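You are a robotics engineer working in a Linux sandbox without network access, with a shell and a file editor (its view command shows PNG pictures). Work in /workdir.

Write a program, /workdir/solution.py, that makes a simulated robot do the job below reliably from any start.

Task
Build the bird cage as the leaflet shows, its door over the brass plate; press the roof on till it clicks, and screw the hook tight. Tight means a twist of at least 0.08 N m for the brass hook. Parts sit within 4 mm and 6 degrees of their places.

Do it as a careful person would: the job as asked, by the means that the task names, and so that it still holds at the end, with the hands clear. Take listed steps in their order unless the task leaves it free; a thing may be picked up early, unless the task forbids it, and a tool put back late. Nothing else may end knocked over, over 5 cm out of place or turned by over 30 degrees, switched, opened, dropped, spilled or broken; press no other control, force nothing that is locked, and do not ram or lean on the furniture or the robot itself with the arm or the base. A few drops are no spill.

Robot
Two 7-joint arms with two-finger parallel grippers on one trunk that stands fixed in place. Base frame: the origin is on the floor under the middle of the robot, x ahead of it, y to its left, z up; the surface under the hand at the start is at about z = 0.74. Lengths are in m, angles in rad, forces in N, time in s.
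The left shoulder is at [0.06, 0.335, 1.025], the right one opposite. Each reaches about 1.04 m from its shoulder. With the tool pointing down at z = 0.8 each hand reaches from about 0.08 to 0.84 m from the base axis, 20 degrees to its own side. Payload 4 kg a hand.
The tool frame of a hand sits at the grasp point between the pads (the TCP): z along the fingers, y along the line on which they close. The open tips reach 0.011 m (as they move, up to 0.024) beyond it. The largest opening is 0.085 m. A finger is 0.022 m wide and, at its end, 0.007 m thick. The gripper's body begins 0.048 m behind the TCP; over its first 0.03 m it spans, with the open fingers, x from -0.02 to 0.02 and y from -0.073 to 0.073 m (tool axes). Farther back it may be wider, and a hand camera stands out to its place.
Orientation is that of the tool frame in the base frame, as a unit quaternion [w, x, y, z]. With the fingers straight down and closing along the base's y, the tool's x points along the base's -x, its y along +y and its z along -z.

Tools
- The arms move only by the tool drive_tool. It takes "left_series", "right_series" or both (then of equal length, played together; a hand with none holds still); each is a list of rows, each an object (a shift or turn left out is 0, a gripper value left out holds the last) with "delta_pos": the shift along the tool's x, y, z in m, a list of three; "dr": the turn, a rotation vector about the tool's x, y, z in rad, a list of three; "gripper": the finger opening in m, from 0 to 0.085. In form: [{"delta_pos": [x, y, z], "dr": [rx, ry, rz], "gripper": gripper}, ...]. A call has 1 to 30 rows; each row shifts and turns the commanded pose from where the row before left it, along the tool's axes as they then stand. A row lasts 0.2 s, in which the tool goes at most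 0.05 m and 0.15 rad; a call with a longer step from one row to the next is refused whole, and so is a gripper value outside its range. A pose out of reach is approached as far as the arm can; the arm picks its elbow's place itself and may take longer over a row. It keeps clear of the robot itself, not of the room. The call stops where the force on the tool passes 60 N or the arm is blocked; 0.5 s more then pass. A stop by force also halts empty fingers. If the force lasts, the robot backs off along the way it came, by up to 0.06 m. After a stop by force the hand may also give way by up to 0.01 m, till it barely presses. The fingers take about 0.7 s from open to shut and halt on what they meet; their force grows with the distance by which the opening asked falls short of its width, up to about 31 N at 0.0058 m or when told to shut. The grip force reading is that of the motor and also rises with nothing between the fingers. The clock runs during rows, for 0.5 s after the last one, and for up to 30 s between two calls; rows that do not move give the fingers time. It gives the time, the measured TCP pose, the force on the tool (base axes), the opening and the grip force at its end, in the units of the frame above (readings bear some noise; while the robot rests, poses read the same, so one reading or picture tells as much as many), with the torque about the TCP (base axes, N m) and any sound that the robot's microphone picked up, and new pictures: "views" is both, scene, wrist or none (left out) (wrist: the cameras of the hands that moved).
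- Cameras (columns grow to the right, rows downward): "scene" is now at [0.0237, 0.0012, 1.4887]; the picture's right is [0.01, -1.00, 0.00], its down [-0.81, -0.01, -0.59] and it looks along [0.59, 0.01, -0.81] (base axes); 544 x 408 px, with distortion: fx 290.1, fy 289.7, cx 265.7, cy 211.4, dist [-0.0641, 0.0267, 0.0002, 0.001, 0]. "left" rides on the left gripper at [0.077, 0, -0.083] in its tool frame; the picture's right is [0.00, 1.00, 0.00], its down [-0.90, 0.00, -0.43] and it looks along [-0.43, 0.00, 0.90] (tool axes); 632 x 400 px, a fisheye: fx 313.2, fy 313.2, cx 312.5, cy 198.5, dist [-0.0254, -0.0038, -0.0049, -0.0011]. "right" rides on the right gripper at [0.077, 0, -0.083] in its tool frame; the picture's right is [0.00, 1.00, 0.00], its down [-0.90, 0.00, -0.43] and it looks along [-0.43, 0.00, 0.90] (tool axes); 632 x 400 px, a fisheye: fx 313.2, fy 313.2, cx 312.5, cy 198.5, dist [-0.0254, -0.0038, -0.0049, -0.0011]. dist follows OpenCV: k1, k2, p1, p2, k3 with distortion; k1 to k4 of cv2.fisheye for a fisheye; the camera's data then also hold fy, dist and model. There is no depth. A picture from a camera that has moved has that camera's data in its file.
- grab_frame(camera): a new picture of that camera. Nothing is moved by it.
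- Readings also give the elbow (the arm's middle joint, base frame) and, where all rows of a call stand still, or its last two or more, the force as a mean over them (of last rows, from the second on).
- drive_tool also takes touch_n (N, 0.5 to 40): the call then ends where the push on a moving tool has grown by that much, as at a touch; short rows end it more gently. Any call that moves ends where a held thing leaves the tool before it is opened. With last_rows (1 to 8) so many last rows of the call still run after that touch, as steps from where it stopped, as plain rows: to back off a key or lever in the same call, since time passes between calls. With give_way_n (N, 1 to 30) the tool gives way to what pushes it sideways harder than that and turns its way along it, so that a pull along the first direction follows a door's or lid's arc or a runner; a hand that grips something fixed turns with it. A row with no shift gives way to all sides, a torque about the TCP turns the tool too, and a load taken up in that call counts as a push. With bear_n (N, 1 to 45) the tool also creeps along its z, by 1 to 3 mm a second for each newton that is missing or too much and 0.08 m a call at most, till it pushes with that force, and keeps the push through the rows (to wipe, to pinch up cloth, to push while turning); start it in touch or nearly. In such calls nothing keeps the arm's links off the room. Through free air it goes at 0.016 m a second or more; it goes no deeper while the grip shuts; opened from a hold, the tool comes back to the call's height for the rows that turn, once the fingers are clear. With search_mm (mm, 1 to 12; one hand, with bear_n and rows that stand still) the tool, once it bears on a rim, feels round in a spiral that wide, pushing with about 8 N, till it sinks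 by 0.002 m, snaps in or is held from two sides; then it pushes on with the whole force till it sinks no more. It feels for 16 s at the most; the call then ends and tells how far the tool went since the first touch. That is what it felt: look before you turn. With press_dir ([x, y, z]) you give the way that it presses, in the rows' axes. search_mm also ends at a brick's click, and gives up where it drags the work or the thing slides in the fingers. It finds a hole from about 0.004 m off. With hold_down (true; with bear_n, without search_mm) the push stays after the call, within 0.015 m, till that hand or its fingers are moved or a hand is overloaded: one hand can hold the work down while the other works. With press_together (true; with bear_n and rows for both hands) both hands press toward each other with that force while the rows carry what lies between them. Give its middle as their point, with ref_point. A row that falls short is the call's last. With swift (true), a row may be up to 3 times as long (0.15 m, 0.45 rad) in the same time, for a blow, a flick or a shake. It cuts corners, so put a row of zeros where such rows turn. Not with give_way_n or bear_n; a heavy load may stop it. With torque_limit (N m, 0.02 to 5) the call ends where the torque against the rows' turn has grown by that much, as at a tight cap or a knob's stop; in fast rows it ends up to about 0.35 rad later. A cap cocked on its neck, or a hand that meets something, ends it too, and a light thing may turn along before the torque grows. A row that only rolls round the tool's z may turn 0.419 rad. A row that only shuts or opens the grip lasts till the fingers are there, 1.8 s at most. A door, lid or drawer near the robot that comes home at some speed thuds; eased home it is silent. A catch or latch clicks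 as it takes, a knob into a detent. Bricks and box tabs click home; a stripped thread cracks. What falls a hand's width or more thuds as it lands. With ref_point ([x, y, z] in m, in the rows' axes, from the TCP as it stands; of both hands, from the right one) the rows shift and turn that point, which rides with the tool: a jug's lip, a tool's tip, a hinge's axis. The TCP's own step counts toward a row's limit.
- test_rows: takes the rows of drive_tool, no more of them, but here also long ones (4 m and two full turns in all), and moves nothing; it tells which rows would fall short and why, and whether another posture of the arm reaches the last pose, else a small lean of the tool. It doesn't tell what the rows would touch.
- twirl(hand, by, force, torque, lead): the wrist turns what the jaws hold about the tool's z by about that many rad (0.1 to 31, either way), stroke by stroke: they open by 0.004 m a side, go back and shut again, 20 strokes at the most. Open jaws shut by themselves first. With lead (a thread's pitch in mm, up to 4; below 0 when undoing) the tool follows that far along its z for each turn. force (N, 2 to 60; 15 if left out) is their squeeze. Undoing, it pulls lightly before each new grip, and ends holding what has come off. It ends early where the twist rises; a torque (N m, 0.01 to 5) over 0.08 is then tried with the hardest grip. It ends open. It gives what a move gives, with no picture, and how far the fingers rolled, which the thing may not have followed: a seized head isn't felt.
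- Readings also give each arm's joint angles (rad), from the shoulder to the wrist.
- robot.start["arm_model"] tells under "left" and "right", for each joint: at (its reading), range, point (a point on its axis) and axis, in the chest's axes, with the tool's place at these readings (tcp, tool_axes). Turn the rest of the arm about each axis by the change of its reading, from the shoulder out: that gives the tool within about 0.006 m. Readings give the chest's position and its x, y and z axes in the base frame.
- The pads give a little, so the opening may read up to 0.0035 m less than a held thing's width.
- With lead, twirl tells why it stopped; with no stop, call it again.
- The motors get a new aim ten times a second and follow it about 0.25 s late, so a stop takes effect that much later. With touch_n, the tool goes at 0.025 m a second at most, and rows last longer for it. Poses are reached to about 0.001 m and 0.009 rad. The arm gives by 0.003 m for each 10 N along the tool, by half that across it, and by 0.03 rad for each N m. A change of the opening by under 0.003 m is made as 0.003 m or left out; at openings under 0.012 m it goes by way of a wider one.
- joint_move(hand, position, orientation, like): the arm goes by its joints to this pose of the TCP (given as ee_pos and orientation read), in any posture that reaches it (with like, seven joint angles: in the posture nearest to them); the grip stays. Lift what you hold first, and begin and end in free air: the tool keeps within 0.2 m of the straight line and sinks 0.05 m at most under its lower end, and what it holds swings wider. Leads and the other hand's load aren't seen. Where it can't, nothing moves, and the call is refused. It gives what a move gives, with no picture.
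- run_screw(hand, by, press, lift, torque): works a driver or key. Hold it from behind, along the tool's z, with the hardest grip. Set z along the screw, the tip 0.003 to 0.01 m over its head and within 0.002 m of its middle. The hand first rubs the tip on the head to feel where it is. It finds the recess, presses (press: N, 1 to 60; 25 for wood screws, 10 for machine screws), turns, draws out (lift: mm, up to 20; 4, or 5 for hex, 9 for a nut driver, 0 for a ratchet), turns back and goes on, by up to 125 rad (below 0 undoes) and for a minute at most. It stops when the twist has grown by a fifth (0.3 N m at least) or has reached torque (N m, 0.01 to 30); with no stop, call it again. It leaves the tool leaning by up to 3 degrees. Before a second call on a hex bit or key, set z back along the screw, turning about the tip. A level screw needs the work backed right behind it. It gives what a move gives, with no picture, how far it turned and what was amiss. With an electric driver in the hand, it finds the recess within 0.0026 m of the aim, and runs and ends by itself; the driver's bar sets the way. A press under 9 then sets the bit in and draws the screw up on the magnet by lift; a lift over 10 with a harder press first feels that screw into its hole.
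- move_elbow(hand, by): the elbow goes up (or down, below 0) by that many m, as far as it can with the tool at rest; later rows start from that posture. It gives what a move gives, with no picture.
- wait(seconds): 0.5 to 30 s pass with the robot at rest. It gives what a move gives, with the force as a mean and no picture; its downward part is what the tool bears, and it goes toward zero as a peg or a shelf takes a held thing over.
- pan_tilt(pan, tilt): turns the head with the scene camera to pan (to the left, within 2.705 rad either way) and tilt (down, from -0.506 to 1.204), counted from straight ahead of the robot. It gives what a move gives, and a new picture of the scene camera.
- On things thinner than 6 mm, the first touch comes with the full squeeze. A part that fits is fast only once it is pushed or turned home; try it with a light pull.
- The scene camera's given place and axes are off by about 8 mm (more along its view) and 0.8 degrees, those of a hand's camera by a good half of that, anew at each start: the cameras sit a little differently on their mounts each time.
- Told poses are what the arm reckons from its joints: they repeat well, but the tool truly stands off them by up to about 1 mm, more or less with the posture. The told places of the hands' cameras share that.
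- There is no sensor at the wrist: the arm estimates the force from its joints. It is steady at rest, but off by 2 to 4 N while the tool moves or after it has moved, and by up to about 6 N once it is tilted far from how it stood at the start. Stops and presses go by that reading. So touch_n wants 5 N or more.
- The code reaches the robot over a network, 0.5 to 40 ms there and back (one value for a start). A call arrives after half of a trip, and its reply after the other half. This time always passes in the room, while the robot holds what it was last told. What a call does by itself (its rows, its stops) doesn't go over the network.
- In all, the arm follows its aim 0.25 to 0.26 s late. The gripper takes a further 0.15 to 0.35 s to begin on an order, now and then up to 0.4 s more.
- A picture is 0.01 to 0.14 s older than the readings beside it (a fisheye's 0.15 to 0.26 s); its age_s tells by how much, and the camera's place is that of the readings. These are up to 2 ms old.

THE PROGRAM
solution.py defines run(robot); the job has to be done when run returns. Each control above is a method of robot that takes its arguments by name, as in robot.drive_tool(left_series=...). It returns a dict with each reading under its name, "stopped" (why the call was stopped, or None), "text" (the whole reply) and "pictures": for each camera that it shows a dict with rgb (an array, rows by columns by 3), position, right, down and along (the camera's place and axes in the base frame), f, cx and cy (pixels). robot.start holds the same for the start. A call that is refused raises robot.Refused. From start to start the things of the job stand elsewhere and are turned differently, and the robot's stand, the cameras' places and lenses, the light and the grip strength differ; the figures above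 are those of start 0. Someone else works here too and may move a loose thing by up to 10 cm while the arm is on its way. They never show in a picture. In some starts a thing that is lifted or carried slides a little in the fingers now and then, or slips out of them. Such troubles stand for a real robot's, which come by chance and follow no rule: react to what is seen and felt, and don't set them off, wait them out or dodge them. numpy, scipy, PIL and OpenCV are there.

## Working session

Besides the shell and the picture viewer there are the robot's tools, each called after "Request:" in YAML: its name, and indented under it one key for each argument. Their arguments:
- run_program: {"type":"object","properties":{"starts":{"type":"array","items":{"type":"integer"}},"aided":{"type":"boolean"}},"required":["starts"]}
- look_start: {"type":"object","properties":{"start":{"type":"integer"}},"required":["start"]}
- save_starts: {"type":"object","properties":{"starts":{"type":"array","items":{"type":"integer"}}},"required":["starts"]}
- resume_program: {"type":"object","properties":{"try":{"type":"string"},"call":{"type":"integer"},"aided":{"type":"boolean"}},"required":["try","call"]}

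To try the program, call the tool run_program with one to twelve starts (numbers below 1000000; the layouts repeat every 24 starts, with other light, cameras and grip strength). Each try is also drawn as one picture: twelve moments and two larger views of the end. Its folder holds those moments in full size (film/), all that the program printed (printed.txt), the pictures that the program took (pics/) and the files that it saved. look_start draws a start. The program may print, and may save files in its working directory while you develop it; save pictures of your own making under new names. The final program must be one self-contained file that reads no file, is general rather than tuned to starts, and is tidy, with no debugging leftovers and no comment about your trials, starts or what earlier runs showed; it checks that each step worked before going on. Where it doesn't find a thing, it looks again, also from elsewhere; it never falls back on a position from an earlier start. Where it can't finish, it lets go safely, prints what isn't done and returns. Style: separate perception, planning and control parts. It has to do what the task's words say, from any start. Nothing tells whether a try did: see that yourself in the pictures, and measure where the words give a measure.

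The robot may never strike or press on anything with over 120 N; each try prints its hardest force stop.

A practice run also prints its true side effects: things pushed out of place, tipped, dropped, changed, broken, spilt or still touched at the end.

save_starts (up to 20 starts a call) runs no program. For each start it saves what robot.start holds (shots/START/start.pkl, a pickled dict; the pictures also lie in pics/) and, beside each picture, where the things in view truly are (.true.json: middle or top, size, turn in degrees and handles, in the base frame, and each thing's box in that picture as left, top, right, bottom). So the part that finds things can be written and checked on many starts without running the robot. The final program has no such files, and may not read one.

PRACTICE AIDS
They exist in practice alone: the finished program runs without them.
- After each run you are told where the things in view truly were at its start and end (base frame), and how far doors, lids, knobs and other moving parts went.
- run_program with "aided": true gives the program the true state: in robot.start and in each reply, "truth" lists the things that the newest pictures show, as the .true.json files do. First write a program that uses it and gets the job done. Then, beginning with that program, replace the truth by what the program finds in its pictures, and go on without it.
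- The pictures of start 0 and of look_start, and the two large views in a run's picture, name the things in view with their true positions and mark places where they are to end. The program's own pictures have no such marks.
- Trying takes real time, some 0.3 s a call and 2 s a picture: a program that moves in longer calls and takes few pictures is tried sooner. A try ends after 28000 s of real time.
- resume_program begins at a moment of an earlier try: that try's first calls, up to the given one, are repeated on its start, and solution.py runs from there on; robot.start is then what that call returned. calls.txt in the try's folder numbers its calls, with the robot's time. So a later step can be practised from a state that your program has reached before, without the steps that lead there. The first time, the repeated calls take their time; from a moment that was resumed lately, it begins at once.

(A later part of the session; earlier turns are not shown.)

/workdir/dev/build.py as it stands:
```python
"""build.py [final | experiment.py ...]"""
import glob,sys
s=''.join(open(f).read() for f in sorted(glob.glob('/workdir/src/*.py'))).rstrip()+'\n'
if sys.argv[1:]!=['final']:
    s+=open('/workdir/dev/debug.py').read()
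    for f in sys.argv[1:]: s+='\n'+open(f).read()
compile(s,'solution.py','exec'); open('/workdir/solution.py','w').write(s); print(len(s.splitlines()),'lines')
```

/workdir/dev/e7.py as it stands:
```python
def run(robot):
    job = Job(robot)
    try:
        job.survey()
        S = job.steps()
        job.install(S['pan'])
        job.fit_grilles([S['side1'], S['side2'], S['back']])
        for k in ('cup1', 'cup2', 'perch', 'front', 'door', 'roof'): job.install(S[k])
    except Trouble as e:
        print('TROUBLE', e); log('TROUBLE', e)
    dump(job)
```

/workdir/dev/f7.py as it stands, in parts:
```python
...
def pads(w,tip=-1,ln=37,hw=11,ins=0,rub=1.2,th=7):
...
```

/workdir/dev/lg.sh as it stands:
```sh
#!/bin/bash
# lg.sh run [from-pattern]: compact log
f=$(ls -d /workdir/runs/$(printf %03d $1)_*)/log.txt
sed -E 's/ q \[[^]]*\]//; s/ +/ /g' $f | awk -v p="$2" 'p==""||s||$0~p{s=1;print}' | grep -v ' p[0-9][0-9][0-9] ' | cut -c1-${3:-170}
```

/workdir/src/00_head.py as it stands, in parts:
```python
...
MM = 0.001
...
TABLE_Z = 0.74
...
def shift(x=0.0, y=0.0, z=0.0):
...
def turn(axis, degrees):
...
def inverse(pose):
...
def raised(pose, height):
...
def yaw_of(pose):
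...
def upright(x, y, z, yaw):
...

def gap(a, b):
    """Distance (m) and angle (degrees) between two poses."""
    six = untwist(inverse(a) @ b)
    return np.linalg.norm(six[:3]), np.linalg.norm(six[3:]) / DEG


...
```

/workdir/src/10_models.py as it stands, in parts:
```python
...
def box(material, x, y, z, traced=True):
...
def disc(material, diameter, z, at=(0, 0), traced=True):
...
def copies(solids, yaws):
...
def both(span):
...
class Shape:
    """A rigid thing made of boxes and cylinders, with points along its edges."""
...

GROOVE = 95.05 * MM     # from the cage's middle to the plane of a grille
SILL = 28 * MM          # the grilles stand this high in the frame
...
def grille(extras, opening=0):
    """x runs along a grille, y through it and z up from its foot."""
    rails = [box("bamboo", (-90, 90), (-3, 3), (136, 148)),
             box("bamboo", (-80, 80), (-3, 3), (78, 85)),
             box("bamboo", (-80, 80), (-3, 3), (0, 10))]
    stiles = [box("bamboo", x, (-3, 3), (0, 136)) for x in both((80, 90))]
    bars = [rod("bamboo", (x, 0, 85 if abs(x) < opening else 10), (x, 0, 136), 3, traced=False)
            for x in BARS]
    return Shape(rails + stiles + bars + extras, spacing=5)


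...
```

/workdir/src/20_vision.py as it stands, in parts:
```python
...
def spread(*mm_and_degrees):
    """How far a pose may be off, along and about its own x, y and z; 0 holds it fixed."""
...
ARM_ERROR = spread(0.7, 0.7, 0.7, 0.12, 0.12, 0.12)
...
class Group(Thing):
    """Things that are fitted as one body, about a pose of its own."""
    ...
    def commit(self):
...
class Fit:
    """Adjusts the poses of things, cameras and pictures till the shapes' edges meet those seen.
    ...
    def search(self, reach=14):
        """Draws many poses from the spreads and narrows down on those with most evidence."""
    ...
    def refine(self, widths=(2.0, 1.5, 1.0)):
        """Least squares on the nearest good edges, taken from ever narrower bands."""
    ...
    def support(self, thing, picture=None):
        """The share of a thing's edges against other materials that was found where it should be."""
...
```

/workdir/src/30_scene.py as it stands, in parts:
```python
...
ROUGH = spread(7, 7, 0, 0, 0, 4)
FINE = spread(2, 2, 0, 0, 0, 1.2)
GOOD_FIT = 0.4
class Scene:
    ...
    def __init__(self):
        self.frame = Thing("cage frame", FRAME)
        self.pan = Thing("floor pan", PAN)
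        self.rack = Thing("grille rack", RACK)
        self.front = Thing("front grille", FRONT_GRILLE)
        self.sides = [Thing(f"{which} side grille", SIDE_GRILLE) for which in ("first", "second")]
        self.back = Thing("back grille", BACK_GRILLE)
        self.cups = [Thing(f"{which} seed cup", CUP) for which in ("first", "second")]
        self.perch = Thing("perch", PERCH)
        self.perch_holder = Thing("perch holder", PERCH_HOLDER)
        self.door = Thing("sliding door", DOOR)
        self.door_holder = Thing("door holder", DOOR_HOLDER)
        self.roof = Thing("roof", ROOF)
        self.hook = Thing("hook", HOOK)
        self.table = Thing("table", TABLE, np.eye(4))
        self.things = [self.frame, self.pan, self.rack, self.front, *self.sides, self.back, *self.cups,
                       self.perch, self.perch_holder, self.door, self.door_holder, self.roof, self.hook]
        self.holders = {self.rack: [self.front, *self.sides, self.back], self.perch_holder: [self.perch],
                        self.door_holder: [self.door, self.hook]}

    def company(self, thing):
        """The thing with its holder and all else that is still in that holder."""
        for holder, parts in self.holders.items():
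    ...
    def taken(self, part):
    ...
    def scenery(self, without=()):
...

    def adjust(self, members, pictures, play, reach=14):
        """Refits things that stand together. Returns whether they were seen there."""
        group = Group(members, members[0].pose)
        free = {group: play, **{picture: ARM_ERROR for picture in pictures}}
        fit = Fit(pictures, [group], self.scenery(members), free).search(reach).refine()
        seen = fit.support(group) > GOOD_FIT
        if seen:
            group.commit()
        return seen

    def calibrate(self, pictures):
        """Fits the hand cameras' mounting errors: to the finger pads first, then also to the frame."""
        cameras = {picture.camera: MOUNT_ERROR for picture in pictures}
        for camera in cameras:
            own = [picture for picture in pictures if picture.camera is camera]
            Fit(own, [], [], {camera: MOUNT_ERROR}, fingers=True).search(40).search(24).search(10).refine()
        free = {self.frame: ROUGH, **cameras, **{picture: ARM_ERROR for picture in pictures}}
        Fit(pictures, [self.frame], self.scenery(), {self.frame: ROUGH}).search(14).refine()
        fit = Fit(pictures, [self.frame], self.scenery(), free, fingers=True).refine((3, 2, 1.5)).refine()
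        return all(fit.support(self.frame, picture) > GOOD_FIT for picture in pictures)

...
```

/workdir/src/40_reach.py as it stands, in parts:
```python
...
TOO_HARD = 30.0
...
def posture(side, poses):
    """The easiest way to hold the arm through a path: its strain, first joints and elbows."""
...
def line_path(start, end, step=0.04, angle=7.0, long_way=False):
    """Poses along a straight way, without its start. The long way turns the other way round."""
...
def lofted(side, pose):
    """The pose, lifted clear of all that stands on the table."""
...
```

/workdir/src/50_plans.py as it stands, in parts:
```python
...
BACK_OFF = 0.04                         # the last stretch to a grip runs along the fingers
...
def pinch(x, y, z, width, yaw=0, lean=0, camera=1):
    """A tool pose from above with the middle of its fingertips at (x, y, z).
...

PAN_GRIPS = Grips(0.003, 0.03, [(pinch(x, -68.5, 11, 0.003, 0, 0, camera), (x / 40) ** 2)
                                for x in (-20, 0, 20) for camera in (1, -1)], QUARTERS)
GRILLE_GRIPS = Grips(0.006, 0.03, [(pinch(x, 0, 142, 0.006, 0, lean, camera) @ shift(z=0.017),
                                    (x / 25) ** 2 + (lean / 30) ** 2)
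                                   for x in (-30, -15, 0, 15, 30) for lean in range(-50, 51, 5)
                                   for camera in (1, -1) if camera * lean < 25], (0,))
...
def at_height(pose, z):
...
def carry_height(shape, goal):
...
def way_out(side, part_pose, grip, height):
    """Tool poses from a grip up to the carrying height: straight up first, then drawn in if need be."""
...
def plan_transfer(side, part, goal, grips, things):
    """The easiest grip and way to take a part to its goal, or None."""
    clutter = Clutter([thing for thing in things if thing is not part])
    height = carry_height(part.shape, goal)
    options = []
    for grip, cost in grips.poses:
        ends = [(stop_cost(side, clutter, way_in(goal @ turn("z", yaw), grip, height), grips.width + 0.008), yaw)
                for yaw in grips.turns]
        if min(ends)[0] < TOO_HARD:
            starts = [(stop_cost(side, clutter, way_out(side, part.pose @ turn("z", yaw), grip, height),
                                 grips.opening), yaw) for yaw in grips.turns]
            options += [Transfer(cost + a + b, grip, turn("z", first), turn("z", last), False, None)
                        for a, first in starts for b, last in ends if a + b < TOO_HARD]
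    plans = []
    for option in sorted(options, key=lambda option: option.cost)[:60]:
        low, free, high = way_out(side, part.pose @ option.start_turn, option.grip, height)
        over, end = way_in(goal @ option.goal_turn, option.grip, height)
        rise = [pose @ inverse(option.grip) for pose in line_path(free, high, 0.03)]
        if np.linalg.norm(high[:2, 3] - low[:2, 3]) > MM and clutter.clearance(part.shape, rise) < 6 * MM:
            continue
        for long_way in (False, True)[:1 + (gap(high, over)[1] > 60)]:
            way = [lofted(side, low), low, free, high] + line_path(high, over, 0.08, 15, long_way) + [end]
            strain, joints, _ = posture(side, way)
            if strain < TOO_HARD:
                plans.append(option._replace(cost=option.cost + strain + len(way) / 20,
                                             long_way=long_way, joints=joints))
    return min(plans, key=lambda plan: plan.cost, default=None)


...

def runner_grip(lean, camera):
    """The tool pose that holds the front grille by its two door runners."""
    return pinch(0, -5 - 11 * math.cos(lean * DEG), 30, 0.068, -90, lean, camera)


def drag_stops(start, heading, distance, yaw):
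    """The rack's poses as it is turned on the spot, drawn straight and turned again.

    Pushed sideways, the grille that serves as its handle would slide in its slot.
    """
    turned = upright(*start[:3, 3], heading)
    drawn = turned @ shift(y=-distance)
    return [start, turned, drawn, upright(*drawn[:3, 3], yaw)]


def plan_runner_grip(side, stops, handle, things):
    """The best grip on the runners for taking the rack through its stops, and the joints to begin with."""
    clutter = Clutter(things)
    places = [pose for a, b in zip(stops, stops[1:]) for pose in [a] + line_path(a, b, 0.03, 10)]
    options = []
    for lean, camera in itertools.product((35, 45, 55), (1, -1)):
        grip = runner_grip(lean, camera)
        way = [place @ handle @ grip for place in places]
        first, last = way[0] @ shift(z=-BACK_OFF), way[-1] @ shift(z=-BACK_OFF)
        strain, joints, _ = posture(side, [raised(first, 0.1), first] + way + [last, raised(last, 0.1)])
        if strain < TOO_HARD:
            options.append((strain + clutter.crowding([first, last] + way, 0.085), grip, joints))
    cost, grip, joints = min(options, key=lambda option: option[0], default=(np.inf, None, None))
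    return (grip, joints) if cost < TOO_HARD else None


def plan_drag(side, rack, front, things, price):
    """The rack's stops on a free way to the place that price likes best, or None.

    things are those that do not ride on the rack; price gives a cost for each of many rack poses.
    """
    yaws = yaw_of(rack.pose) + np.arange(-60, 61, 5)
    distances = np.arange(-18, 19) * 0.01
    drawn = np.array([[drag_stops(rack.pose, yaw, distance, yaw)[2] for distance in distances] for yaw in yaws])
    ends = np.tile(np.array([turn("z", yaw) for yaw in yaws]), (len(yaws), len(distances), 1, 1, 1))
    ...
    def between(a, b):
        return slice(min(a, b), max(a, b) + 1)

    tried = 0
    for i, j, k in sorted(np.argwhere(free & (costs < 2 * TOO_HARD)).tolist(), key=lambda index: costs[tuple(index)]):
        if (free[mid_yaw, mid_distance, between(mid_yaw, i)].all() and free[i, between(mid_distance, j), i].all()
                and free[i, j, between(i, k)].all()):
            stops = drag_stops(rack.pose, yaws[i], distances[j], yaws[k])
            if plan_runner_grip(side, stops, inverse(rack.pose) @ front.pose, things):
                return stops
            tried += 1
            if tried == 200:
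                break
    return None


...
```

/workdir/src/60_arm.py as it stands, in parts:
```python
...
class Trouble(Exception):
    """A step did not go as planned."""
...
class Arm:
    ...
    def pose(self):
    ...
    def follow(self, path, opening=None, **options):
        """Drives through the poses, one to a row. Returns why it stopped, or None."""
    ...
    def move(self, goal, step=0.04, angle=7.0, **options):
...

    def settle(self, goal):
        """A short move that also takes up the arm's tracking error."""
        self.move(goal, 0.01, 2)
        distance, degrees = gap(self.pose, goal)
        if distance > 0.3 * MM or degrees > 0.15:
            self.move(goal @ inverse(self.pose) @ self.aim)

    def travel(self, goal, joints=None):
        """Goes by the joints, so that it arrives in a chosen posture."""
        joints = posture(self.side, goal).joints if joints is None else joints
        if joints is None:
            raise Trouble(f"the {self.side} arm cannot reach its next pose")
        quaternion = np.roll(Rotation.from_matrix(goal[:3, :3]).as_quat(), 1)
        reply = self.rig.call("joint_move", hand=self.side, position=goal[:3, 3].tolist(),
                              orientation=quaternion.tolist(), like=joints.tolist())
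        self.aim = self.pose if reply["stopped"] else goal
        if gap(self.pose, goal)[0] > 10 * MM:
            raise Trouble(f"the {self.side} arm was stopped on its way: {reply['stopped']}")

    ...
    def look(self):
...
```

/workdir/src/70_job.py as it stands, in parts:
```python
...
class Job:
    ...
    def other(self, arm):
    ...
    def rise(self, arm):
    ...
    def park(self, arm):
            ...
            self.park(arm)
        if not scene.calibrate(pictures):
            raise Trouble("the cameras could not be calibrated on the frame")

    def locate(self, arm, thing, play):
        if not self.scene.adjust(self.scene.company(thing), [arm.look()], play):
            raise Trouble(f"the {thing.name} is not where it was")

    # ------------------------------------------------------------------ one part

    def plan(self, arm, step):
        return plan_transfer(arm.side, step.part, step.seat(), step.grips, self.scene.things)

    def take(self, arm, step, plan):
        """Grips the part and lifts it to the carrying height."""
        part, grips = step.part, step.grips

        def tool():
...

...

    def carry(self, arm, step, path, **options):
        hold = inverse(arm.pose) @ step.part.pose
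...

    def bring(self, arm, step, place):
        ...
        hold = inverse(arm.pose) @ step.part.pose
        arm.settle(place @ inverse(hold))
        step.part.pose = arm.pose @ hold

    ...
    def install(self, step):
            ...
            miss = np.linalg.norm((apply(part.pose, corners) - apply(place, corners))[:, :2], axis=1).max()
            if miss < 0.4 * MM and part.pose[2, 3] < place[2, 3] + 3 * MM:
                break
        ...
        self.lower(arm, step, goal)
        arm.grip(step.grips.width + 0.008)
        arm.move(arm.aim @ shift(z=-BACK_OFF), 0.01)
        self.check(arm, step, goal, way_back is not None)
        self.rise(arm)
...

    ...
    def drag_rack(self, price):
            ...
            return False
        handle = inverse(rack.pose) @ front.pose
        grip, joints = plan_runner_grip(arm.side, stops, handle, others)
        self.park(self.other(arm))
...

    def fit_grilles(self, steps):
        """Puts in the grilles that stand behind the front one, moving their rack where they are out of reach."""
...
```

View /workdir/pics/v.png

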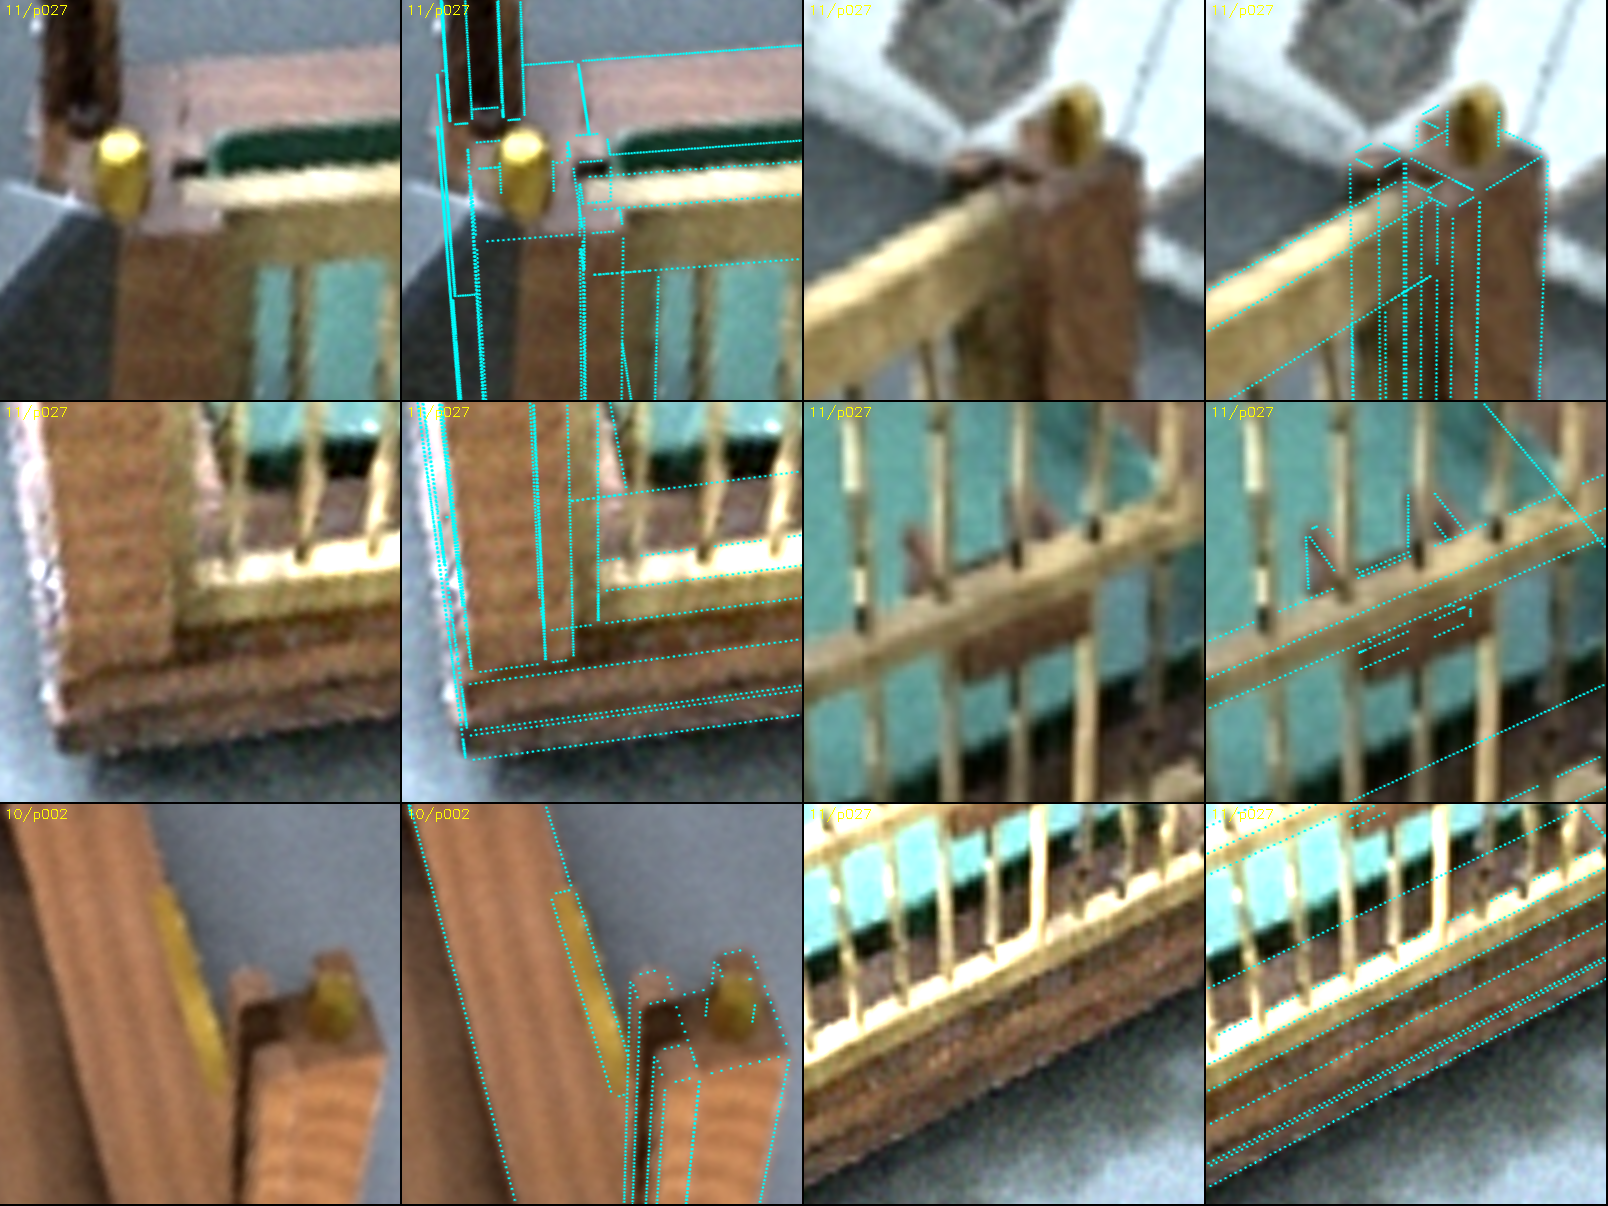

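```bash
cd /workdir && python3 - <<'E'
import re
def sub(f,old,new,cnt=1):
    s=open(f).read(); assert old in s,(f,old); open(f,'w').write(s.replace(old,new) if cnt==0 else s.replace(old,new,cnt))
def cut(f,a,b,new):
    s=open(f).read(); i=s.index(a); j=s.index(b,i) if b else len(s); open(f,'w').write(s[:i]+new+s[j:])
open('dev/ed.py','w').write('''def sub(f,old,new,cnt=1):
    f='/workdir/'+f; s=open(f).read(); assert old in s,(f,old); open(f,'w').write(s.replace(old,new) if cnt==0 else s.replace(old,new,cnt))
def cut(f,a,b,new):
    f='/workdir/'+f; s=open(f).read(); i=s.index(a); j=s.index(b,i) if b else len(s); open(f,'w').write(s[:i]+new+s[j:])
M,V,S,R,P,A,J=['src/%s.py'%n for n in('10_models','20_vision','30_scene','40_reach','50_plans','60_arm','70_job')]
''')
exec(open('dev/ed.py').read())
cut(M,'GROOVE = ','PAN = ','''GROOVE = 95.2 * MM      # from the cage's middle to the plane of a grille
SILL = 30 * MM          # the grilles stand this high in the frame
RECESS = 18 * MM        # and the floor pan this high
POST_TOP = 178.3 * MM
PIN_TOP = 188 * MM
PIN = 97.6              # mm from the middle to a pin or eyelet, along each axis
QUARTERS = (0, 90, 180, 270)

FRAME = Shape(
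    [box("wood", (-107.2, 107.2), (-107.2, 107.2), (0, 10)),
     box("wood", (-80, 80), (-80, 80), (10, 18), traced=False),
     box("brass", (-106.8, -100.3), (-30, 30), (15, 28.5))]
    + copies([box("wood", (71.9, 106.2), (-106.2, 71.9), (10, 28)),
              box("wood", (91.4, 104.1), (91.4, 104.1), (28, 178.4)),
              box("wood", (86.4, 91.4), (98.9, 104.1), (28, 178.4)),
              box("wood", (98.9, 104.1), (86.4, 91.4), (28, 178.4)),
              box("wood", (86.4, 91.5), (86.4, 91.5), (28, 178.4)),
              disc("brass", 6.3, (178.4, 188), (PIN, PIN))], QUARTERS), spacing=6)

''')
sub(M,'''             box("bamboo", (-80, 80), (-3, 3), (78, 85)),
             box("bamboo", (-80, 80), (-3, 3), (0, 10))]
    stiles = [box("bamboo", x, (-3, 3), (0, 136)) for x in both((80, 90))]''','''             box("bamboo", (-81, 81), (-3, 3), (78, 84.5)),
             box("bamboo", (-81, 81), (-3, 3), (0, 10))]
    stiles = [box("bamboo", x, (-3, 3), (0, 136)) for x in both((81, 90))]''')
sub('src/00_head.py','def gap(a, b):','''def levelled(pose):
    return upright(*pose[:3, 3], yaw_of(pose))


def gap(a, b):''')
sub(S,'''                        self.door_holder: [self.door, self.hook]}
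''','''                        self.door_holder: [self.door, self.hook]}
        self.slack = {self.rack: spread(4, 0.6, 0, 1.2, 0, 0.3), self.perch_holder: spread(4, 0.7, 0, 0, 0, 0.5),
                      self.door_holder: spread(2, 1, 0, 1.5, 0, 2)}
''')
cut(S,'    def adjust(','    def calibrate','''    def adjust(self, members, pictures, play, reach=14, enough=GOOD_FIT):
        """Refits things that stand together. Returns whether they were seen there."""
        group = Group(members, members[0].pose)
        free = {group: play, **{picture: ARM_ERROR for picture in pictures}}
        fit = Fit(pictures, [group], self.scenery(members), free).search(reach).refine()
        seen = max(fit.support(group, picture) for picture in pictures) > enough
        if seen:
            group.commit()
        return seen

    def relocate(self, thing, pictures, play):
        """Refits a thing; one in a holder with that holder first. Returns whether it was seen."""
        holder, *parts = self.company(thing)
        if not parts:
            return self.adjust([thing], pictures, play)
        if not self.adjust([holder] + parts, pictures, play, enough=0.6 * GOOD_FIT):
            return False
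        seen = {part: self.adjust([part], pictures, self.slack[holder]) for part in parts}
        return seen.get(thing, any(seen.values()))

''')
# planning
cut(P,'def runner_grip','def drag_stops','')
sub(P,"Pushed sideways, the grille that serves as its handle would slide in its slot.","Its handle is the front grille, which would slide in its slot if pushed sideways.")
cut(P,'def plan_runner_grip','def plan_drag','''def plan_handle_grip(side, stops, handle):
    """The best grip on the handle for taking the rack through its stops, and the joints to begin with."""
    places = [pose @ handle for a, b in zip(stops, stops[1:]) for pose in [a] + line_path(a, b, 0.03, 10)]
    options = []
    for lean, camera in itertools.product((-20, 0, 20), (1, -1)):
        grip = rail_grip(0, lean, camera)
        way = [place @ grip for place in places]
        strain, joints, _ = posture(side, [lofted(side, way[0])] + way + [lofted(side, way[-1])])
        options.append((strain + (lean / 20) ** 2, grip, joints))
    cost, grip, joints = min(options, key=lambda option: option[0])
    return (grip, joints) if cost < TOO_HARD else None


''')
sub(P,"plan_runner_grip(side, stops, inverse(rack.pose) @ front.pose, things)","plan_handle_grip(side, stops, inverse(rack.pose) @ levelled(front.pose))")
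sub(P,'''PAN_GRIPS = ''','''def rail_grip(x, lean, camera):
    """A tool pose that holds a grille's top rail flat between the pads."""
    return pinch(x, 0, 142, 0.006, 0, lean, camera) @ shift(z=0.017)


PAN_GRIPS = ''')
sub(P,'''[(pinch(x, 0, 142, 0.006, 0, lean, camera) @ shift(z=0.017),
                                    (x / 25) ** 2 + (lean / 30) ** 2)''','''[(rail_grip(x, lean, camera), (x / 25) ** 2 + (lean / 30) ** 2)''')
sub(P,"way_out(side, part.pose @ turn(\"z\", yaw), grip, height)","way_out(side, origin @ turn(\"z\", yaw), grip, height)")
sub(P,"way_out(side, part.pose @ option.start_turn,","way_out(side, origin @ option.start_turn,")
sub(P,"    height = carry_height(part.shape, goal)\n    options = []","    origin, height = levelled(part.pose), carry_height(part.shape, goal)\n    options = []")
# arm
cut(A,'    def settle(','    def travel','')
# job
cut(J,'    def locate(','    # ------------------------------------------------------------------ one part','''    def locate(self, arm, thing, play):
        if not self.scene.relocate(thing, [arm.look()], play):
            raise Trouble(f"the {thing.name} is not where it was")

''')
cut(J,'    def take(self','    def carry(','''    def grasp(self, arm, part, grips, grip, joints):
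        """Closes the fingers on a part, looking at it twice on the way."""
        def tool():
            return levelled(part.pose) @ grip

        self.rise(arm)
        arm.travel(lofted(arm.side, tool()), joints)
        arm.grip(grips.opening)
        self.locate(arm, part, ROUGH)
        arm.move(raised(tool() @ shift(z=-BACK_OFF), 0.01))
        self.locate(arm, part, FINE)
        arm.move(tool() @ shift(z=-BACK_OFF))
        if arm.move(tool(), 0.005, touch_n=9):
            raise Trouble(f"the hand met something on its way to the {part.name}")
        if abs(arm.grip(0) - grips.width) > 2.5 * MM:
            raise Trouble(f"the fingers did not close on the {part.name}")
        part.pose = levelled(part.pose)

    def let_go(self, arm, grips):
        arm.grip(grips.width + 0.008)
        arm.move(arm.aim @ shift(z=-BACK_OFF), 0.01)

    def take(self, arm, step, plan):
        """Grips the part and lifts it to the carrying height."""
        part = step.part
        self.grasp(arm, part, step.grips, plan.start_turn @ plan.grip, plan.joints)
        low, free, high = way_out(arm.side, part.pose @ plan.start_turn, plan.grip, carry_height(part.shape, step.seat()))
        self.scene.taken(part)
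        stopped = arm.follow(line_path(low, free, 0.01) + line_path(free, high, 0.025))
        part.pose = arm.pose @ inverse(plan.grip)
        if stopped:
            raise Trouble(f"the {part.name} was lost while lifting: {stopped}")

''')
sub(J,"        arm.settle(place @ inverse(hold))\n","        arm.move(place @ inverse(hold), 0.005, 1.5)\n")
sub(J,"if miss < 0.4 * MM and","if miss < 0.7 * MM and")
sub(J,'''        arm.grip(step.grips.width + 0.008)
        arm.move(arm.aim @ shift(z=-BACK_OFF), 0.01)
        self.check''','''        self.let_go(arm, step.grips)
        self.check''')
cut(J,'        handle = inverse(rack.pose) @ front.pose\n','    def fit_grilles','''        grip, joints = plan_handle_grip(arm.side, stops, inverse(rack.pose) @ levelled(front.pose))
        self.park(self.other(arm))
        self.grasp(arm, front, GRILLE_GRIPS, grip, joints)
        group = Group(riders, rack.pose)
        hold = inverse(rack.pose) @ arm.aim
        arm.follow([pose @ hold for a, b in zip([rack.pose] + stops[1:], stops[1:]) for pose in line_path(a, b, 0.008, 2.5)])
        group.pose = at_height(levelled(arm.pose @ inverse(hold)), TABLE_Z)
        group.commit()
        self.let_go(arm, GRILLE_GRIPS)
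        self.rise(arm)
        self.locate(arm, rack, ROUGH)
        return True

''')
E
python3 dev/p1.py 0 1 2 3 4 5 6 7 8 9 10 11 2>&1 | cut -c1-250 | tail -50; python3 dev/build.py dev/truth.py dev/aid.py dev/e7.py
```

```text
== layout 0 rack [0.75 0.22] -92 -> -127 [716. 243.] -127 0.8s -> -127 [747. 219.] -92 0.6s 
    pan c3.4 u-20 l0^ | side1 c7.5 u11 l30^ | side2 c1.7 u4 l30^ | back c6.6 u6 l50^ | cup1 c8.4 u10 l35^ | cup2 c8.8 u10 l35^ | perch c0.6 u-0 l0^ | front c2.7 u-4 l30^ | door c3.8 u-0 l15^ | roof c1.5 u4 l10^ | hook c7.2 u0 l0^
== layout 1 rack [0.76 0.24] -88 -> -143 [763. 239.] -143 0.6s -> -143 [763. 239.] -88 0.5s 
    pan c3.4 u20 l0^ | side1 c6.7 u11 l30^ | side2 c1.9 u4 l30^ | back c5.4 u21 l50^ | cup1 c8.5 u10 l35^ | cup2 c8.8 u10 l35^ | perch c0.6 u0 l0^ | front c2.7 u-4 l30^ | door c3.6 u-0 l15^ | roof c1.5 u4 l10^ | hook c7.1 u0 l0^
== layout 2 rack [0.74 0.21] -91 -> -116 [687. 236.] -116 0.7s -> -116 [740. 209.] -91 0.6s 
    pan c3.4 u20 l0^ | side1 c6.9 u11 l30^ | side2 c2.3 u4 l35^ | back c7.7 u-9 l50^ | cup1 c8.3 u10 l35^ | cup2 c8.2 u13 l45v | perch c0.6 u0 l0^ | front c1.9 u-3 l25^ | door c3.6 u-0 l15^ | roof c1.5 u4 l10^ | hook c7.1 u0 l0^
== layout 3 rack [0.78 0.23] -83 -> -143 [778. 232.] -143 0.7s -> -143 [778. 232.] -83 0.4s 
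    pan c3.4 u-20 l0^ | side1 c5.1 u-4 l30^ | side2 c2.1 u4 l35^ | back c5.0 u21 l50^ | cup1 c8.4 u10 l35^ | cup2 c8.3 u13 l45v | perch c0.6 u0 l0^ | front c1.9 u-4 l30^ | door c3.5 u-0 l15^ | roof c1.5 u4 l10^ | hook c7.0 u0 l0^
== layout 4 rack [0.79 0.27] -108 -> -103 [646. 308.] -103 0.7s -> -103 [792. 275.] -108 0.4s 
    pan c3.4 u20 l0^ | side1 c7.0 u-3 l25^ | side2 c2.0 u3 l25^ | back c9.0 u-9 l50^ | cup1 c8.5 u10 l35^ | cup2 c8.4 u13 l45v | perch c0.6 u0 l0^ | front c11.1 u-15 l0^ | door c3.9 u-0 l15^ | roof c1.5 u4 l10^ | hook c7.2 u0 l0^
== layout 5 rack [0.78 0.29] -79 -> -134 [777. 289.] -134 0.6s -> -134 [777. 289.] -79 0.4s 
    pan c3.4 u20 l0^ | side1 c5.3 u-4 l30^ | side2 c2.6 u19 l35^ | back c5.2 u21 l50^ | cup1 c8.4 u10 l35^ | cup2 c8.2 u13 l45v | perch c0.6 u0 l0^ | front c1.9 u-4 l30^ | door c3.5 u-0 l15^ | roof c1.5 u4 l10^ | hook c7.2 u0 l0^
== layout 6 rack [0.76 0.23] -101 -> -106 [654. 258.] -106 0.8s -> -106 [760. 228.] -101 0.5s 
    pan c3.4 u-20 l0^ | side1 c7.4 u26 l30^ | side2 c3.1 u4 l35^ | back c9.8 u-9 l50^ | cup1 c8.4 u10 l35^ | cup2 c8.7 u13 l45v | perch c0.6 u0 l0^ | front c10.4 u-1 l5v | door c3.5 u-0 l15^ | roof c1.5 u4 l10^ | hook c7.3 u0 l0^
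== layout 7 rack [0.75 0.25] -98 -> -138 [750. 247.] -138 0.7s -> -138 [750. 247.] -98 0.5s 
    pan c3.4 u20 l0^ | side1 c11.2 u11 l30^ | side2 c1.7 u4 l30^ | back c5.0 u21 l50^ | cup1 c8.3 u10 l35^ | cup2 c8.6 u10 l35^ | perch c0.6 u0 l0^ | front c8.6 u25 l40^ | door c3.5 u-0 l15^ | roof c1.5 u4 l10^ | hook c8.1 u0 l0^
== layout 8 rack [0.75 0.25] -98 -> -138 [752. 251.] -138 0.6s -> -138 [752. 251.] -98 0.5s 
    pan c3.4 u20 l0^ | side1 c11.3 u11 l30^ | side2 c1.8 u4 l30^ | back c5.0 u21 l50^ | cup1 c8.4 u10 l35^ | cup2 c8.2 u13 l45v | perch c0.6 u0 l0^ | front c9.6 u25 l40^ | door c3.5 u-0 l15^ | roof c1.5 u4 l10^ | hook c7.3 u0 l0^
== layout 9 rack [0.77 0.28] -63 -> -108 [722. 294.] -123 0.6s -> -108 [770. 278.] -63 0.4s 
    pan c3.4 u20 l0^ | side1 c1.8 u-4 l30^ | side2 c1.7 u4 l30^ | back c5.2 u21 l50^ | cup1 c8.4 u10 l35^ | cup2 c8.2 u13 l45v | perch c0.6 u-0 l0^ | front c0.8 u-2 l15v | door c3.9 u-0 l15^ | roof c1.5 u4 l10^ | hook c7.9 u0 l0^
== layout 10 rack [0.75 0.26] -83 -> -133 [750. 263.] -133 0.7s -> -133 [750. 263.] -83 0.5s 
    pan c3.4 u20 l0^ | side1 c5.3 u10 l40^ | side2 c2.2 u4 l35^ | back c5.0 u21 l50^ | cup1 c8.4 u10 l35^ | cup2 c8.3 u13 l45v | perch c0.6 u-0 l0^ | front c1.4 u-3 l25^ | door c3.6 u-0 l20^ | roof c1.5 u4 l10^ | hook c7.1 u0 l0^
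== layout 11 rack [0.76 0.24] -99 -> -104 [634. 274.] -104 0.8s -> -104 [760. 243.] -99 0.5s 
    pan c3.4 u20 l0^ | side1 c4.4 u-3 l25^ | side2 c2.1 u3 l25^ | back c9.8 u-9 l50^ | cup1 c8.4 u10 l35^ | cup2 c8.8 u10 l35^ | perch c0.6 u0 l0^ | front c10.3 u-1 l5v | door c3.5 u-0 l15^ | roof c1.5 u4 l10^ | hook c6.8 u0 l0^
1604 lines
```

Request:
run_program:
  starts: [0]
  aided: true

```text
start 0: the program ran to its end; ended at 771 s after 423 calls; force stops 1, the hardest at 70 N; side effects: cage door is still touched; picture: runs/014_start0/film.png
truly, at the start (base frame, m): side grille middle [0.72, 0.22, 0.832], turned -92.0 degrees; side grille middle [0.775, 0.218, 0.832], turned -92.0 degrees; back grille middle [0.844, 0.216, 0.832], turned -92.0 degrees; front grille middle [0.659, 0.222, 0.832], turned -92.0 degrees; sliding door middle [0.466, -0.299, 0.794], turned -90.0 degrees; floor pan middle [0.557, 0.195, 0.751], turned -89.0 degrees; wooden perch middle [0.511, 0.378, 0.772], turned -86.0 degrees; seed cup middle [0.48, -0.171, 0.755], turned -105.0 degrees; seed cup middle [0.55, -0.269, 0.755], turned -101.0 degrees; cage roof middle [0.728, -0.295, 0.771], turned -78.0 degrees; brass hook middle [0.476, -0.369, 0.79], turned 0.0 degrees; door holder middle [0.475, -0.324, 0.761], turned -90.0 degrees; perch holder middle [0.511, 0.378, 0.757], turned -86.0 degrees; cage frame middle [0.615, -0.02, 0.834], turned -90.0 degrees
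truly, at the end (base frame, m): side grille middle [0.615, -0.108, 0.844], turned 0.0 degrees; side grille middle [0.615, 0.069, 0.844], turned -180.0 degrees; back grille middle [0.69, -0.02, 0.844], turned 90.0 degrees; front grille middle [0.516, -0.019, 0.844], turned -90.0 degrees; sliding door middle [0.502, -0.016, 0.948], turned -92.0 degrees; floor pan middle [0.616, -0.021, 0.769], turned -90.0 degrees; wooden perch middle [0.615, -0.019, 0.846], turned -90.0 degrees; seed cup middle [0.684, 0.024, 0.857], turned 160.0 degrees; seed cup middle [0.685, -0.062, 0.857], turned 142.0 degrees; cage roof middle [0.728, -0.295, 0.771], turned -78.0 degrees; brass hook middle [0.476, -0.368, 0.79], turned 0.0 degrees; cage frame middle [0.615, -0.02, 0.834], turned -90.0 degrees; grille holder middle [0.751, 0.218, 0.765], turned -93.0 degrees; perch holder middle [0.51, 0.378, 0.757], turned -86.0 degrees; door holder middle [0.476, -0.323, 0.761], turned -90.0 degrees
TROUBLE the sliding door is not seen in the hand
```

```bash
cd /workdir
dev/lg.sh 14 '== drag' 150 | grep -E '^==|FIT|BRING|LOWER|CHECK|>>|TROUBLE|REFUSED' | cut -c1-150
```

```text
== drag
 FIT grille rack:0.77 | grille rack [ 0.7 -1.2 0. 0. 0. 0.2] n 627
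 FIT front grille:0.82 | front grille [-0.5 0. 0. 0.2 0. -0. ] n 62
 FIT second side grille:0.81 | second side grille [0.1 0.1 0. 0.1 0. 0. ] n 286
 FIT back grille:0.71 | back grille [ 0.1 0.1 0. -0.3 0. 0. ] n 261
 FIT grille rack:0.77 | grille rack [ 0.4 0.6 0. 0. 0. -0. ] n 573
 FIT front grille:0.90 | front grille [ 0.4 0. 0. 0. 0. -0.1] n 91
 FIT second side grille:0.77 | second side grille [0.1 0.1 0. 0. 0. 0. ] n 256
 FIT back grille:0.63 | back grille [-0.1 0.1 0. 0.1 0. 0. ] n 236
 FIT grille rack:0.55 | grille rack [1.3 2.4 0. 0. 0. 0.8] n 574
 FIT front grille:0.82 | front grille [-1.5 -0.1 0. 1.8 0. -0.2] n 50
 FIT second side grille:0.84 | second side grille [-0.3 0.1 0. -0. 0. -0. ] n 248
 FIT back grille:0.73 | back grille [-8.1 0.1 0. 0.1 0. -0. ] n 251
== install ['second side grille']
== take ['second side grille']
 FIT grille rack:0.70 | grille rack [ 0.3 0.4 0. 0. 0. -0.2] n 292
 FIT front grille:0.76 | front grille [ 0.2 -0.1 0. -0.2 0. -0. ] n 144
 FIT second side grille:0.85 | second side grille [-0.9 0. 0. -0. 0. -0. ] n 73
 FIT back grille:0.75 | back grille [-0.3 0. 0. -0.2 0. 0. ] n 79
 FIT grille rack:0.74 | grille rack [ 0.3 -0.2 0. 0. 0. -0. ] n 430
 FIT front grille:0.80 | front grille [-0.2 -0.2 0. -0.1 0. -0. ] n 237
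 FIT second side grille:0.84 | second side grille [ 0.5 0. 0. -0.1 0. -0. ] n 73
 FIT back grille:0.80 | back grille [-0.7 0.2 0. 0.1 0. 0. ] n 148
 FIT second side grille:0.75/0.83 cage frame:0.72/0.89 | second side grille [0.5 0. 1.6 0.2 0. 0.5] n 677
 BRING [-1.84 -2.32 10.97 -0.7 0.14 -0.25]
 FIT second side grille:0.70/0.86 cage frame:0.72/0.90 | second side grille [ 0.2 0.2 -0.2 0.1 0. 0.2] n 695
 BRING [ 0.07 -1.13 0.15 -0.43 0.17 -0.36]
 FIT second side grille:0.71/0.83 cage frame:0.72/0.89 | second side grille [-0. 0.1 0.2 -0.2 0. -0.2] n 686
== lower ['second side grille']
 LOWERED [-0.16 -1.26 -1.08 -0.07 0.31 0.11]
== check ['second side grille']
 FIT second side grille:0.90/0.79 cage frame:0.83/0.79 | second side grille [ 0.8 0.1 -0.3 -0.1 -0.3 -0.1] n 789
 CHECK [ 0.64 -1.17 -1.4 -0.18 0.04 -0.01] (0.6143 0.0758 0.7686 y-179.95 t0.19)
== install ['back grille']
== take ['back grille']
 FIT grille rack:0.72 | grille rack [ 0.1 -0.1 0. 0. 0. -0.1] n 202
 FIT front grille:0.80 | front grille [-0.1 -0.1 0. -0.2 0. 0.1] n 132
 FIT back grille:0.70 | back grille [0.3 0.1 0. 0.1 0. 0.1] n 55
 FIT grille rack:0.66 | grille rack [ 0.1 -0.1 0. 0. 0. 0.1] n 408
 FIT front grille:0.75 | front grille [-0.4 -0.3 0. 0. 0. -0. ] n 312
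 FIT back grille:0.69 | back grille [-0.2 0.2 0. 0. 0. -0. ] n 98
 FIT back grille:0.62/0.79 cage frame:0.68/0.82 | back grille [ 1.1 0. 1.9 -0.2 0.1 -0.1] n 708
 BRING [-2.2 -0.42 11.66 -0.03 0.27 0.1 ]
 FIT back grille:0.37/0.79 cage frame:0.66/0.86 | back grille [ 0.3 0.1 0.1 -0.1 0. 0.2] n 706
== lower ['back grille']
 LOWERED [-0.21 -0.13 -0.69 0.03 0.26 -0.09]
== check ['back grille']
 FIT back grille:0.65/0.74 cage frame:0.79/0.70 | back grille [ 0.9 -0.1 -0.3 -0. -0.3 0.1] n 637
 CHECK [ 0.72 -0.18 -1.01 0.02 -0.08 0.03] (0.7104 -0.0197 0.7690 y90.10 t0.08)
== drag
 FIT grille rack:0.84 | grille rack [ 2.5 0.2 0. 0. 0. -0.2] n 138
 FIT front grille:0.77 | front grille [-1.7 0.1 0. 0.4 0. 0.2] n 34
 FIT grille rack:0.92 | grille rack [0. 0.3 0. 0. 0. 0.2] n 122
 FIT front grille:0.84 | front grille [-0.6 0. 0. 0. 0. -0. ] n 63
 FIT grille rack:0.91 | grille rack [-1.9 -0.9 0. 0. 0. -0.7] n 161
 FIT front grille:0.91 | front grille [2.8 0. 0. 0. 0. 0.1] n 74
== install ['first seed cup']
== take ['first seed cup']
 FIT first seed cup:0.96 | first seed cup [ 1.3 -1.4 0. 0. 0. -1.4] n 112
 FIT first seed cup:0.85 | first seed cup [ 0.1 0.4 0. 0. 0. -0. ] n 93
 FIT first seed cup:0.71/0.52 cage frame:0.57/0.81 back grille:0.71/0.81 | first seed cup [-1. 0.6 2. -0.5 1.9 0.1] back grille [-0.6 -0.1 -0.2 0. 0. 
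 BRING [-1.66 0.25 10.23 0.28 2.01 -0.33]
 FIT first seed cup:0.62/0.53 cage frame:0.70/0.85 back grille:0.68/0.76 | first seed cup [-1.2 0.1 0.7 -0.4 2.7 -0.2] back grille [-0.3 -0. -0.1 -0. 
 BRING [-1.36 0.42 0.11 0.31 2.69 -0.01]
 FIT first seed cup:0.71/0.62 cage frame:0.75/0.84 back grille:0.70/0.76 | first seed cup [-0.5 -0.4 -0.2 -0. 1.7 -0.3] back grille [-0.1 0. 0. -0. 0.
 BRING [-0.83 0.8 0. -0.03 1.8 0.2 ]
 FIT first seed cup:0.71/0.75 cage frame:0.70/0.82 back grille:0.78/0.76 | first seed cup [-0.2 0.1 0.3 -0.2 -0.3 -0.1] back grille [-0. -0. 0. 0. 0. 
== lower ['first seed cup']
 LOWERED [ 0.77 0.32 -0.04 0.4 -0.29 0.02]
== check ['first seed cup']
 FIT first seed cup:0.79/0.69 cage frame:0.66/0.83 | first seed cup [ 1.2 -0.4 -1.8 0.1 0.1 -0. ] n 367
 CHECK [ 1.99 -0.11 -1.8 0.53 -0.18 0.01] (0.6841 0.0221 0.8395 y-159.84 t0.55)
== install ['second seed cup']
== take ['second seed cup']
 FIT second seed cup:0.96 | second seed cup [ 1.5 -0.7 0. 0. 0. -0.1] n 112
 FIT second seed cup:0.83 | second seed cup [-0. 0.5 0. 0. 0. -0. ] n 94
 FIT second seed cup:0.68/0.00 cage frame:0.67/0.89 back grille:0.86/0.78 | second seed cup [-0. 0.6 2.9 -0.4 0.5 0.2] back grille [ 0.2 0.2 0. -0.2 0
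 BRING [-2.3 0.47 9.5 0.01 0.19 -0.05]
 FIT second seed cup:0.84/0.00 cage frame:0.75/0.89 back grille:0.82/0.80 | second seed cup [ 2.4 -0.3 -2.1 0.3 0.7 -0.1] back grille [ 0.1 -0.1 -0. -
 BRING [-0.84 -1.36 3.44 -0.17 0.84 0.19]
 FIT second seed cup:0.88/0.00 cage frame:0.68/0.91 back grille:0.86/0.81 | second seed cup [-0.1 -0.5 -0.6 0.4 0.5 -0.2] back grille [ 0.2 -0.1 -0. -
== lower ['second seed cup']
 LOWERED [-0.38 -1.02 1.3 0.03 0.93 0.45]
== check ['second seed cup']
 FIT second seed cup:0.65/0.57 cage frame:0.74/0.88 | second seed cup [ 0.5 0. -2.2 -0.1 -0.1 -0. ] n 378
 CHECK [ 0.06 -0.98 -0.92 -0.06 0.85 0.44] (0.6861 -0.0630 0.8401 y160.63 t1.18)
== install ['perch']
== take ['perch']
 FIT perch holder:0.88 | perch holder [-0.4 -0.8 0. 0. 0. 0.1] n 108
 FIT perch:0.47 | perch [-0.2 0. 0. 0. 0. 0. ] n 12
 FIT perch holder:0.90 | perch holder [0.2 0.1 0. 0. 0. 0.1] n 158
 FIT perch:0.78 | perch [ 0.3 -0.1 0. 0. 0. -0.1] n 62
 FIT perch:0.81/0.77 cage frame:0.72/0.87 first side grille:0.68/0.75 second side grille:0.87/0.81 | perch [-0.3 -0.2 1.1 0. -0.2 -0.1] first side gri
 BRING [ 0.34 -0.62 11.75 0.24 -0.07 0.1 ]
 FIT perch:0.80/0.74 cage frame:0.69/0.86 first side grille:0.33/0.74 second side grille:0.86/0.79 | perch [-1.6 0.2 -0.1 -0. 0.1 -0.1] first side gri
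 BRING [ 0.88 -0.26 0.43 0.24 0.05 0.24]
 FIT perch:0.85/0.77 cage frame:0.74/0.89 first side grille:0.33/0.75 second side grille:0.83/0.81 | perch [-0.5 -0.2 0.2 0. 0.2 -0. ] first side gril
 BRING [ 0.26 -0.31 0.42 0.24 0.22 0.26]
 FIT perch:0.84/0.80 cage frame:0.75/0.89 first side grille:0.22/0.74 second side grille:0.83/0.81 | perch [ 0.6 -0. 0. 0. -0.1 -0. ] first side grill
 BRING [-0.32 -0.33 0.39 0.24 0.16 0.3 ]
== lower ['perch']
 >> stopped in row 6 (left hand): the force on the tool changed by as much as was asked; the commanded pose now lies on the row's line, as far along a
 LOWERED [-0.08 0.52 1.29 0.08 0. -0.19]
== check ['perch']
 FIT perch:0.87/0.68 cage frame:0.80/0.87 | perch [-1. -0.3 -0.3 0. 0.1 -0. ] n 376
 CHECK [-1.12 0.19 1.02 0.08 0.11 -0.21] (0.6152 -0.0195 0.8450 y-90.14 t0.13)
== install ['front grille']
== take ['front grille']
 FIT grille rack:0.92 | grille rack [-1.3 0.4 0. 0. 0. -0. ] n 111
 FIT front grille:0.84 | front grille [ 0.4 0. 0. -0. 0. 0. ] n 42
 FIT grille rack:0.91 | grille rack [ 0.5 -0.4 0. 0. 0. -0.1] n 147
 FIT front grille:0.83 | front grille [0.3 0.2 0. 0.2 0. 0. ] n 79
 FIT front grille:0.65/0.80 cage frame:0.48/0.91 | front grille [ 0.7 0.3 1.6 -0.1 0.3 0.1] n 812
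 BRING [ 2.75 -0.33 11.86 -0.03 -0.27 -0.28]
 FIT front grille:0.73/0.81 cage frame:0.66/0.82 | front grille [ 0. -0.3 -0.4 0.2 -0. -0.1] n 840
== lower ['front grille']
 LOWERED [-0.22 0.34 -0.07 -0. -0.09 0.21]
== check ['front grille']
 FIT front grille:0.82/0.75 cage frame:0.85/0.83 | front grille [ 0. 0.1 -1.3 0. -0.1 -0.3] n 848
 CHECK [-0.19 0.49 -1.39 0.05 -0.23 -0.04] (0.5203 -0.0205 0.7686 y-89.97 t0.23)
== install ['sliding door']
== take ['sliding door']
 FIT door holder:0.80 | door holder [ 0.7 -1.7 0. 0. 0. -0.1] n 145
 FIT sliding door:0.73 | sliding door [ 0.5 -0.4 0. 0.8 0. -0. ] n 43
 FIT hook:0.70 | hook [ 0. 0. 0. 0.1 0. -0.2] n 29
 FIT door holder:0.78 | door holder [0.2 0.4 0. 0. 0. 0.2] n 218
 FIT sliding door:0.62 | sliding door [-0.8 -0.4 0. -0.5 0. -0.2] n 79
 FIT hook:0.78 | hook [-0.7 0. 0. -0.1 0. -0.5] n 59
 FIT sliding door:0.13/0.52 cage frame:0.78/0.67 front grille:0.81/0.60 | sliding door [ 1.8 0.1 0.9 0.1 -2. -0.5] front grille [-0.4 0.1 0.1 0. 0. 0.
 BRING [-2.03 -0.74 25.62 -1.23 0.55 0.55]
 >> stops so far: 1, the hardest at 70 N | stopped in row 6 (right hand): the force on the tool passed its limit at 70 N (the readings are from after 
 >> stops so far: 1, the hardest at 70 N
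 >> stops so far: 1, the hardest at 70 N
 FIT sliding door:0.11/0.44 cage frame:0.73/0.67 front grille:0.55/0.59 | sliding door [ 2.2 -0.1 0.2 -0.8 -0.5 -1.3] front grille [-0.4 -0. 0. -0.1 0
 BRING [-0.42 2.12 22.3 0.88 -0.77 0.9 ]
 >> stops so far: 1, the hardest at 70 N
 >> stops so far: 1, the hardest at 70 N
 >> stops so far: 1, the hardest at 70 N
 FIT sliding door:0.29/0.29 cage frame:0.70/0.73 front grille:0.75/0.60 | sliding door [ 1.7 0.2 4.3 -0.2 0.8 -0.9] front grille [ 0. 0.1 0. -0. 0. 0.
TROUBLE the sliding door is not seen in the hand
TROUBLE the sliding door is not seen in the hand
```

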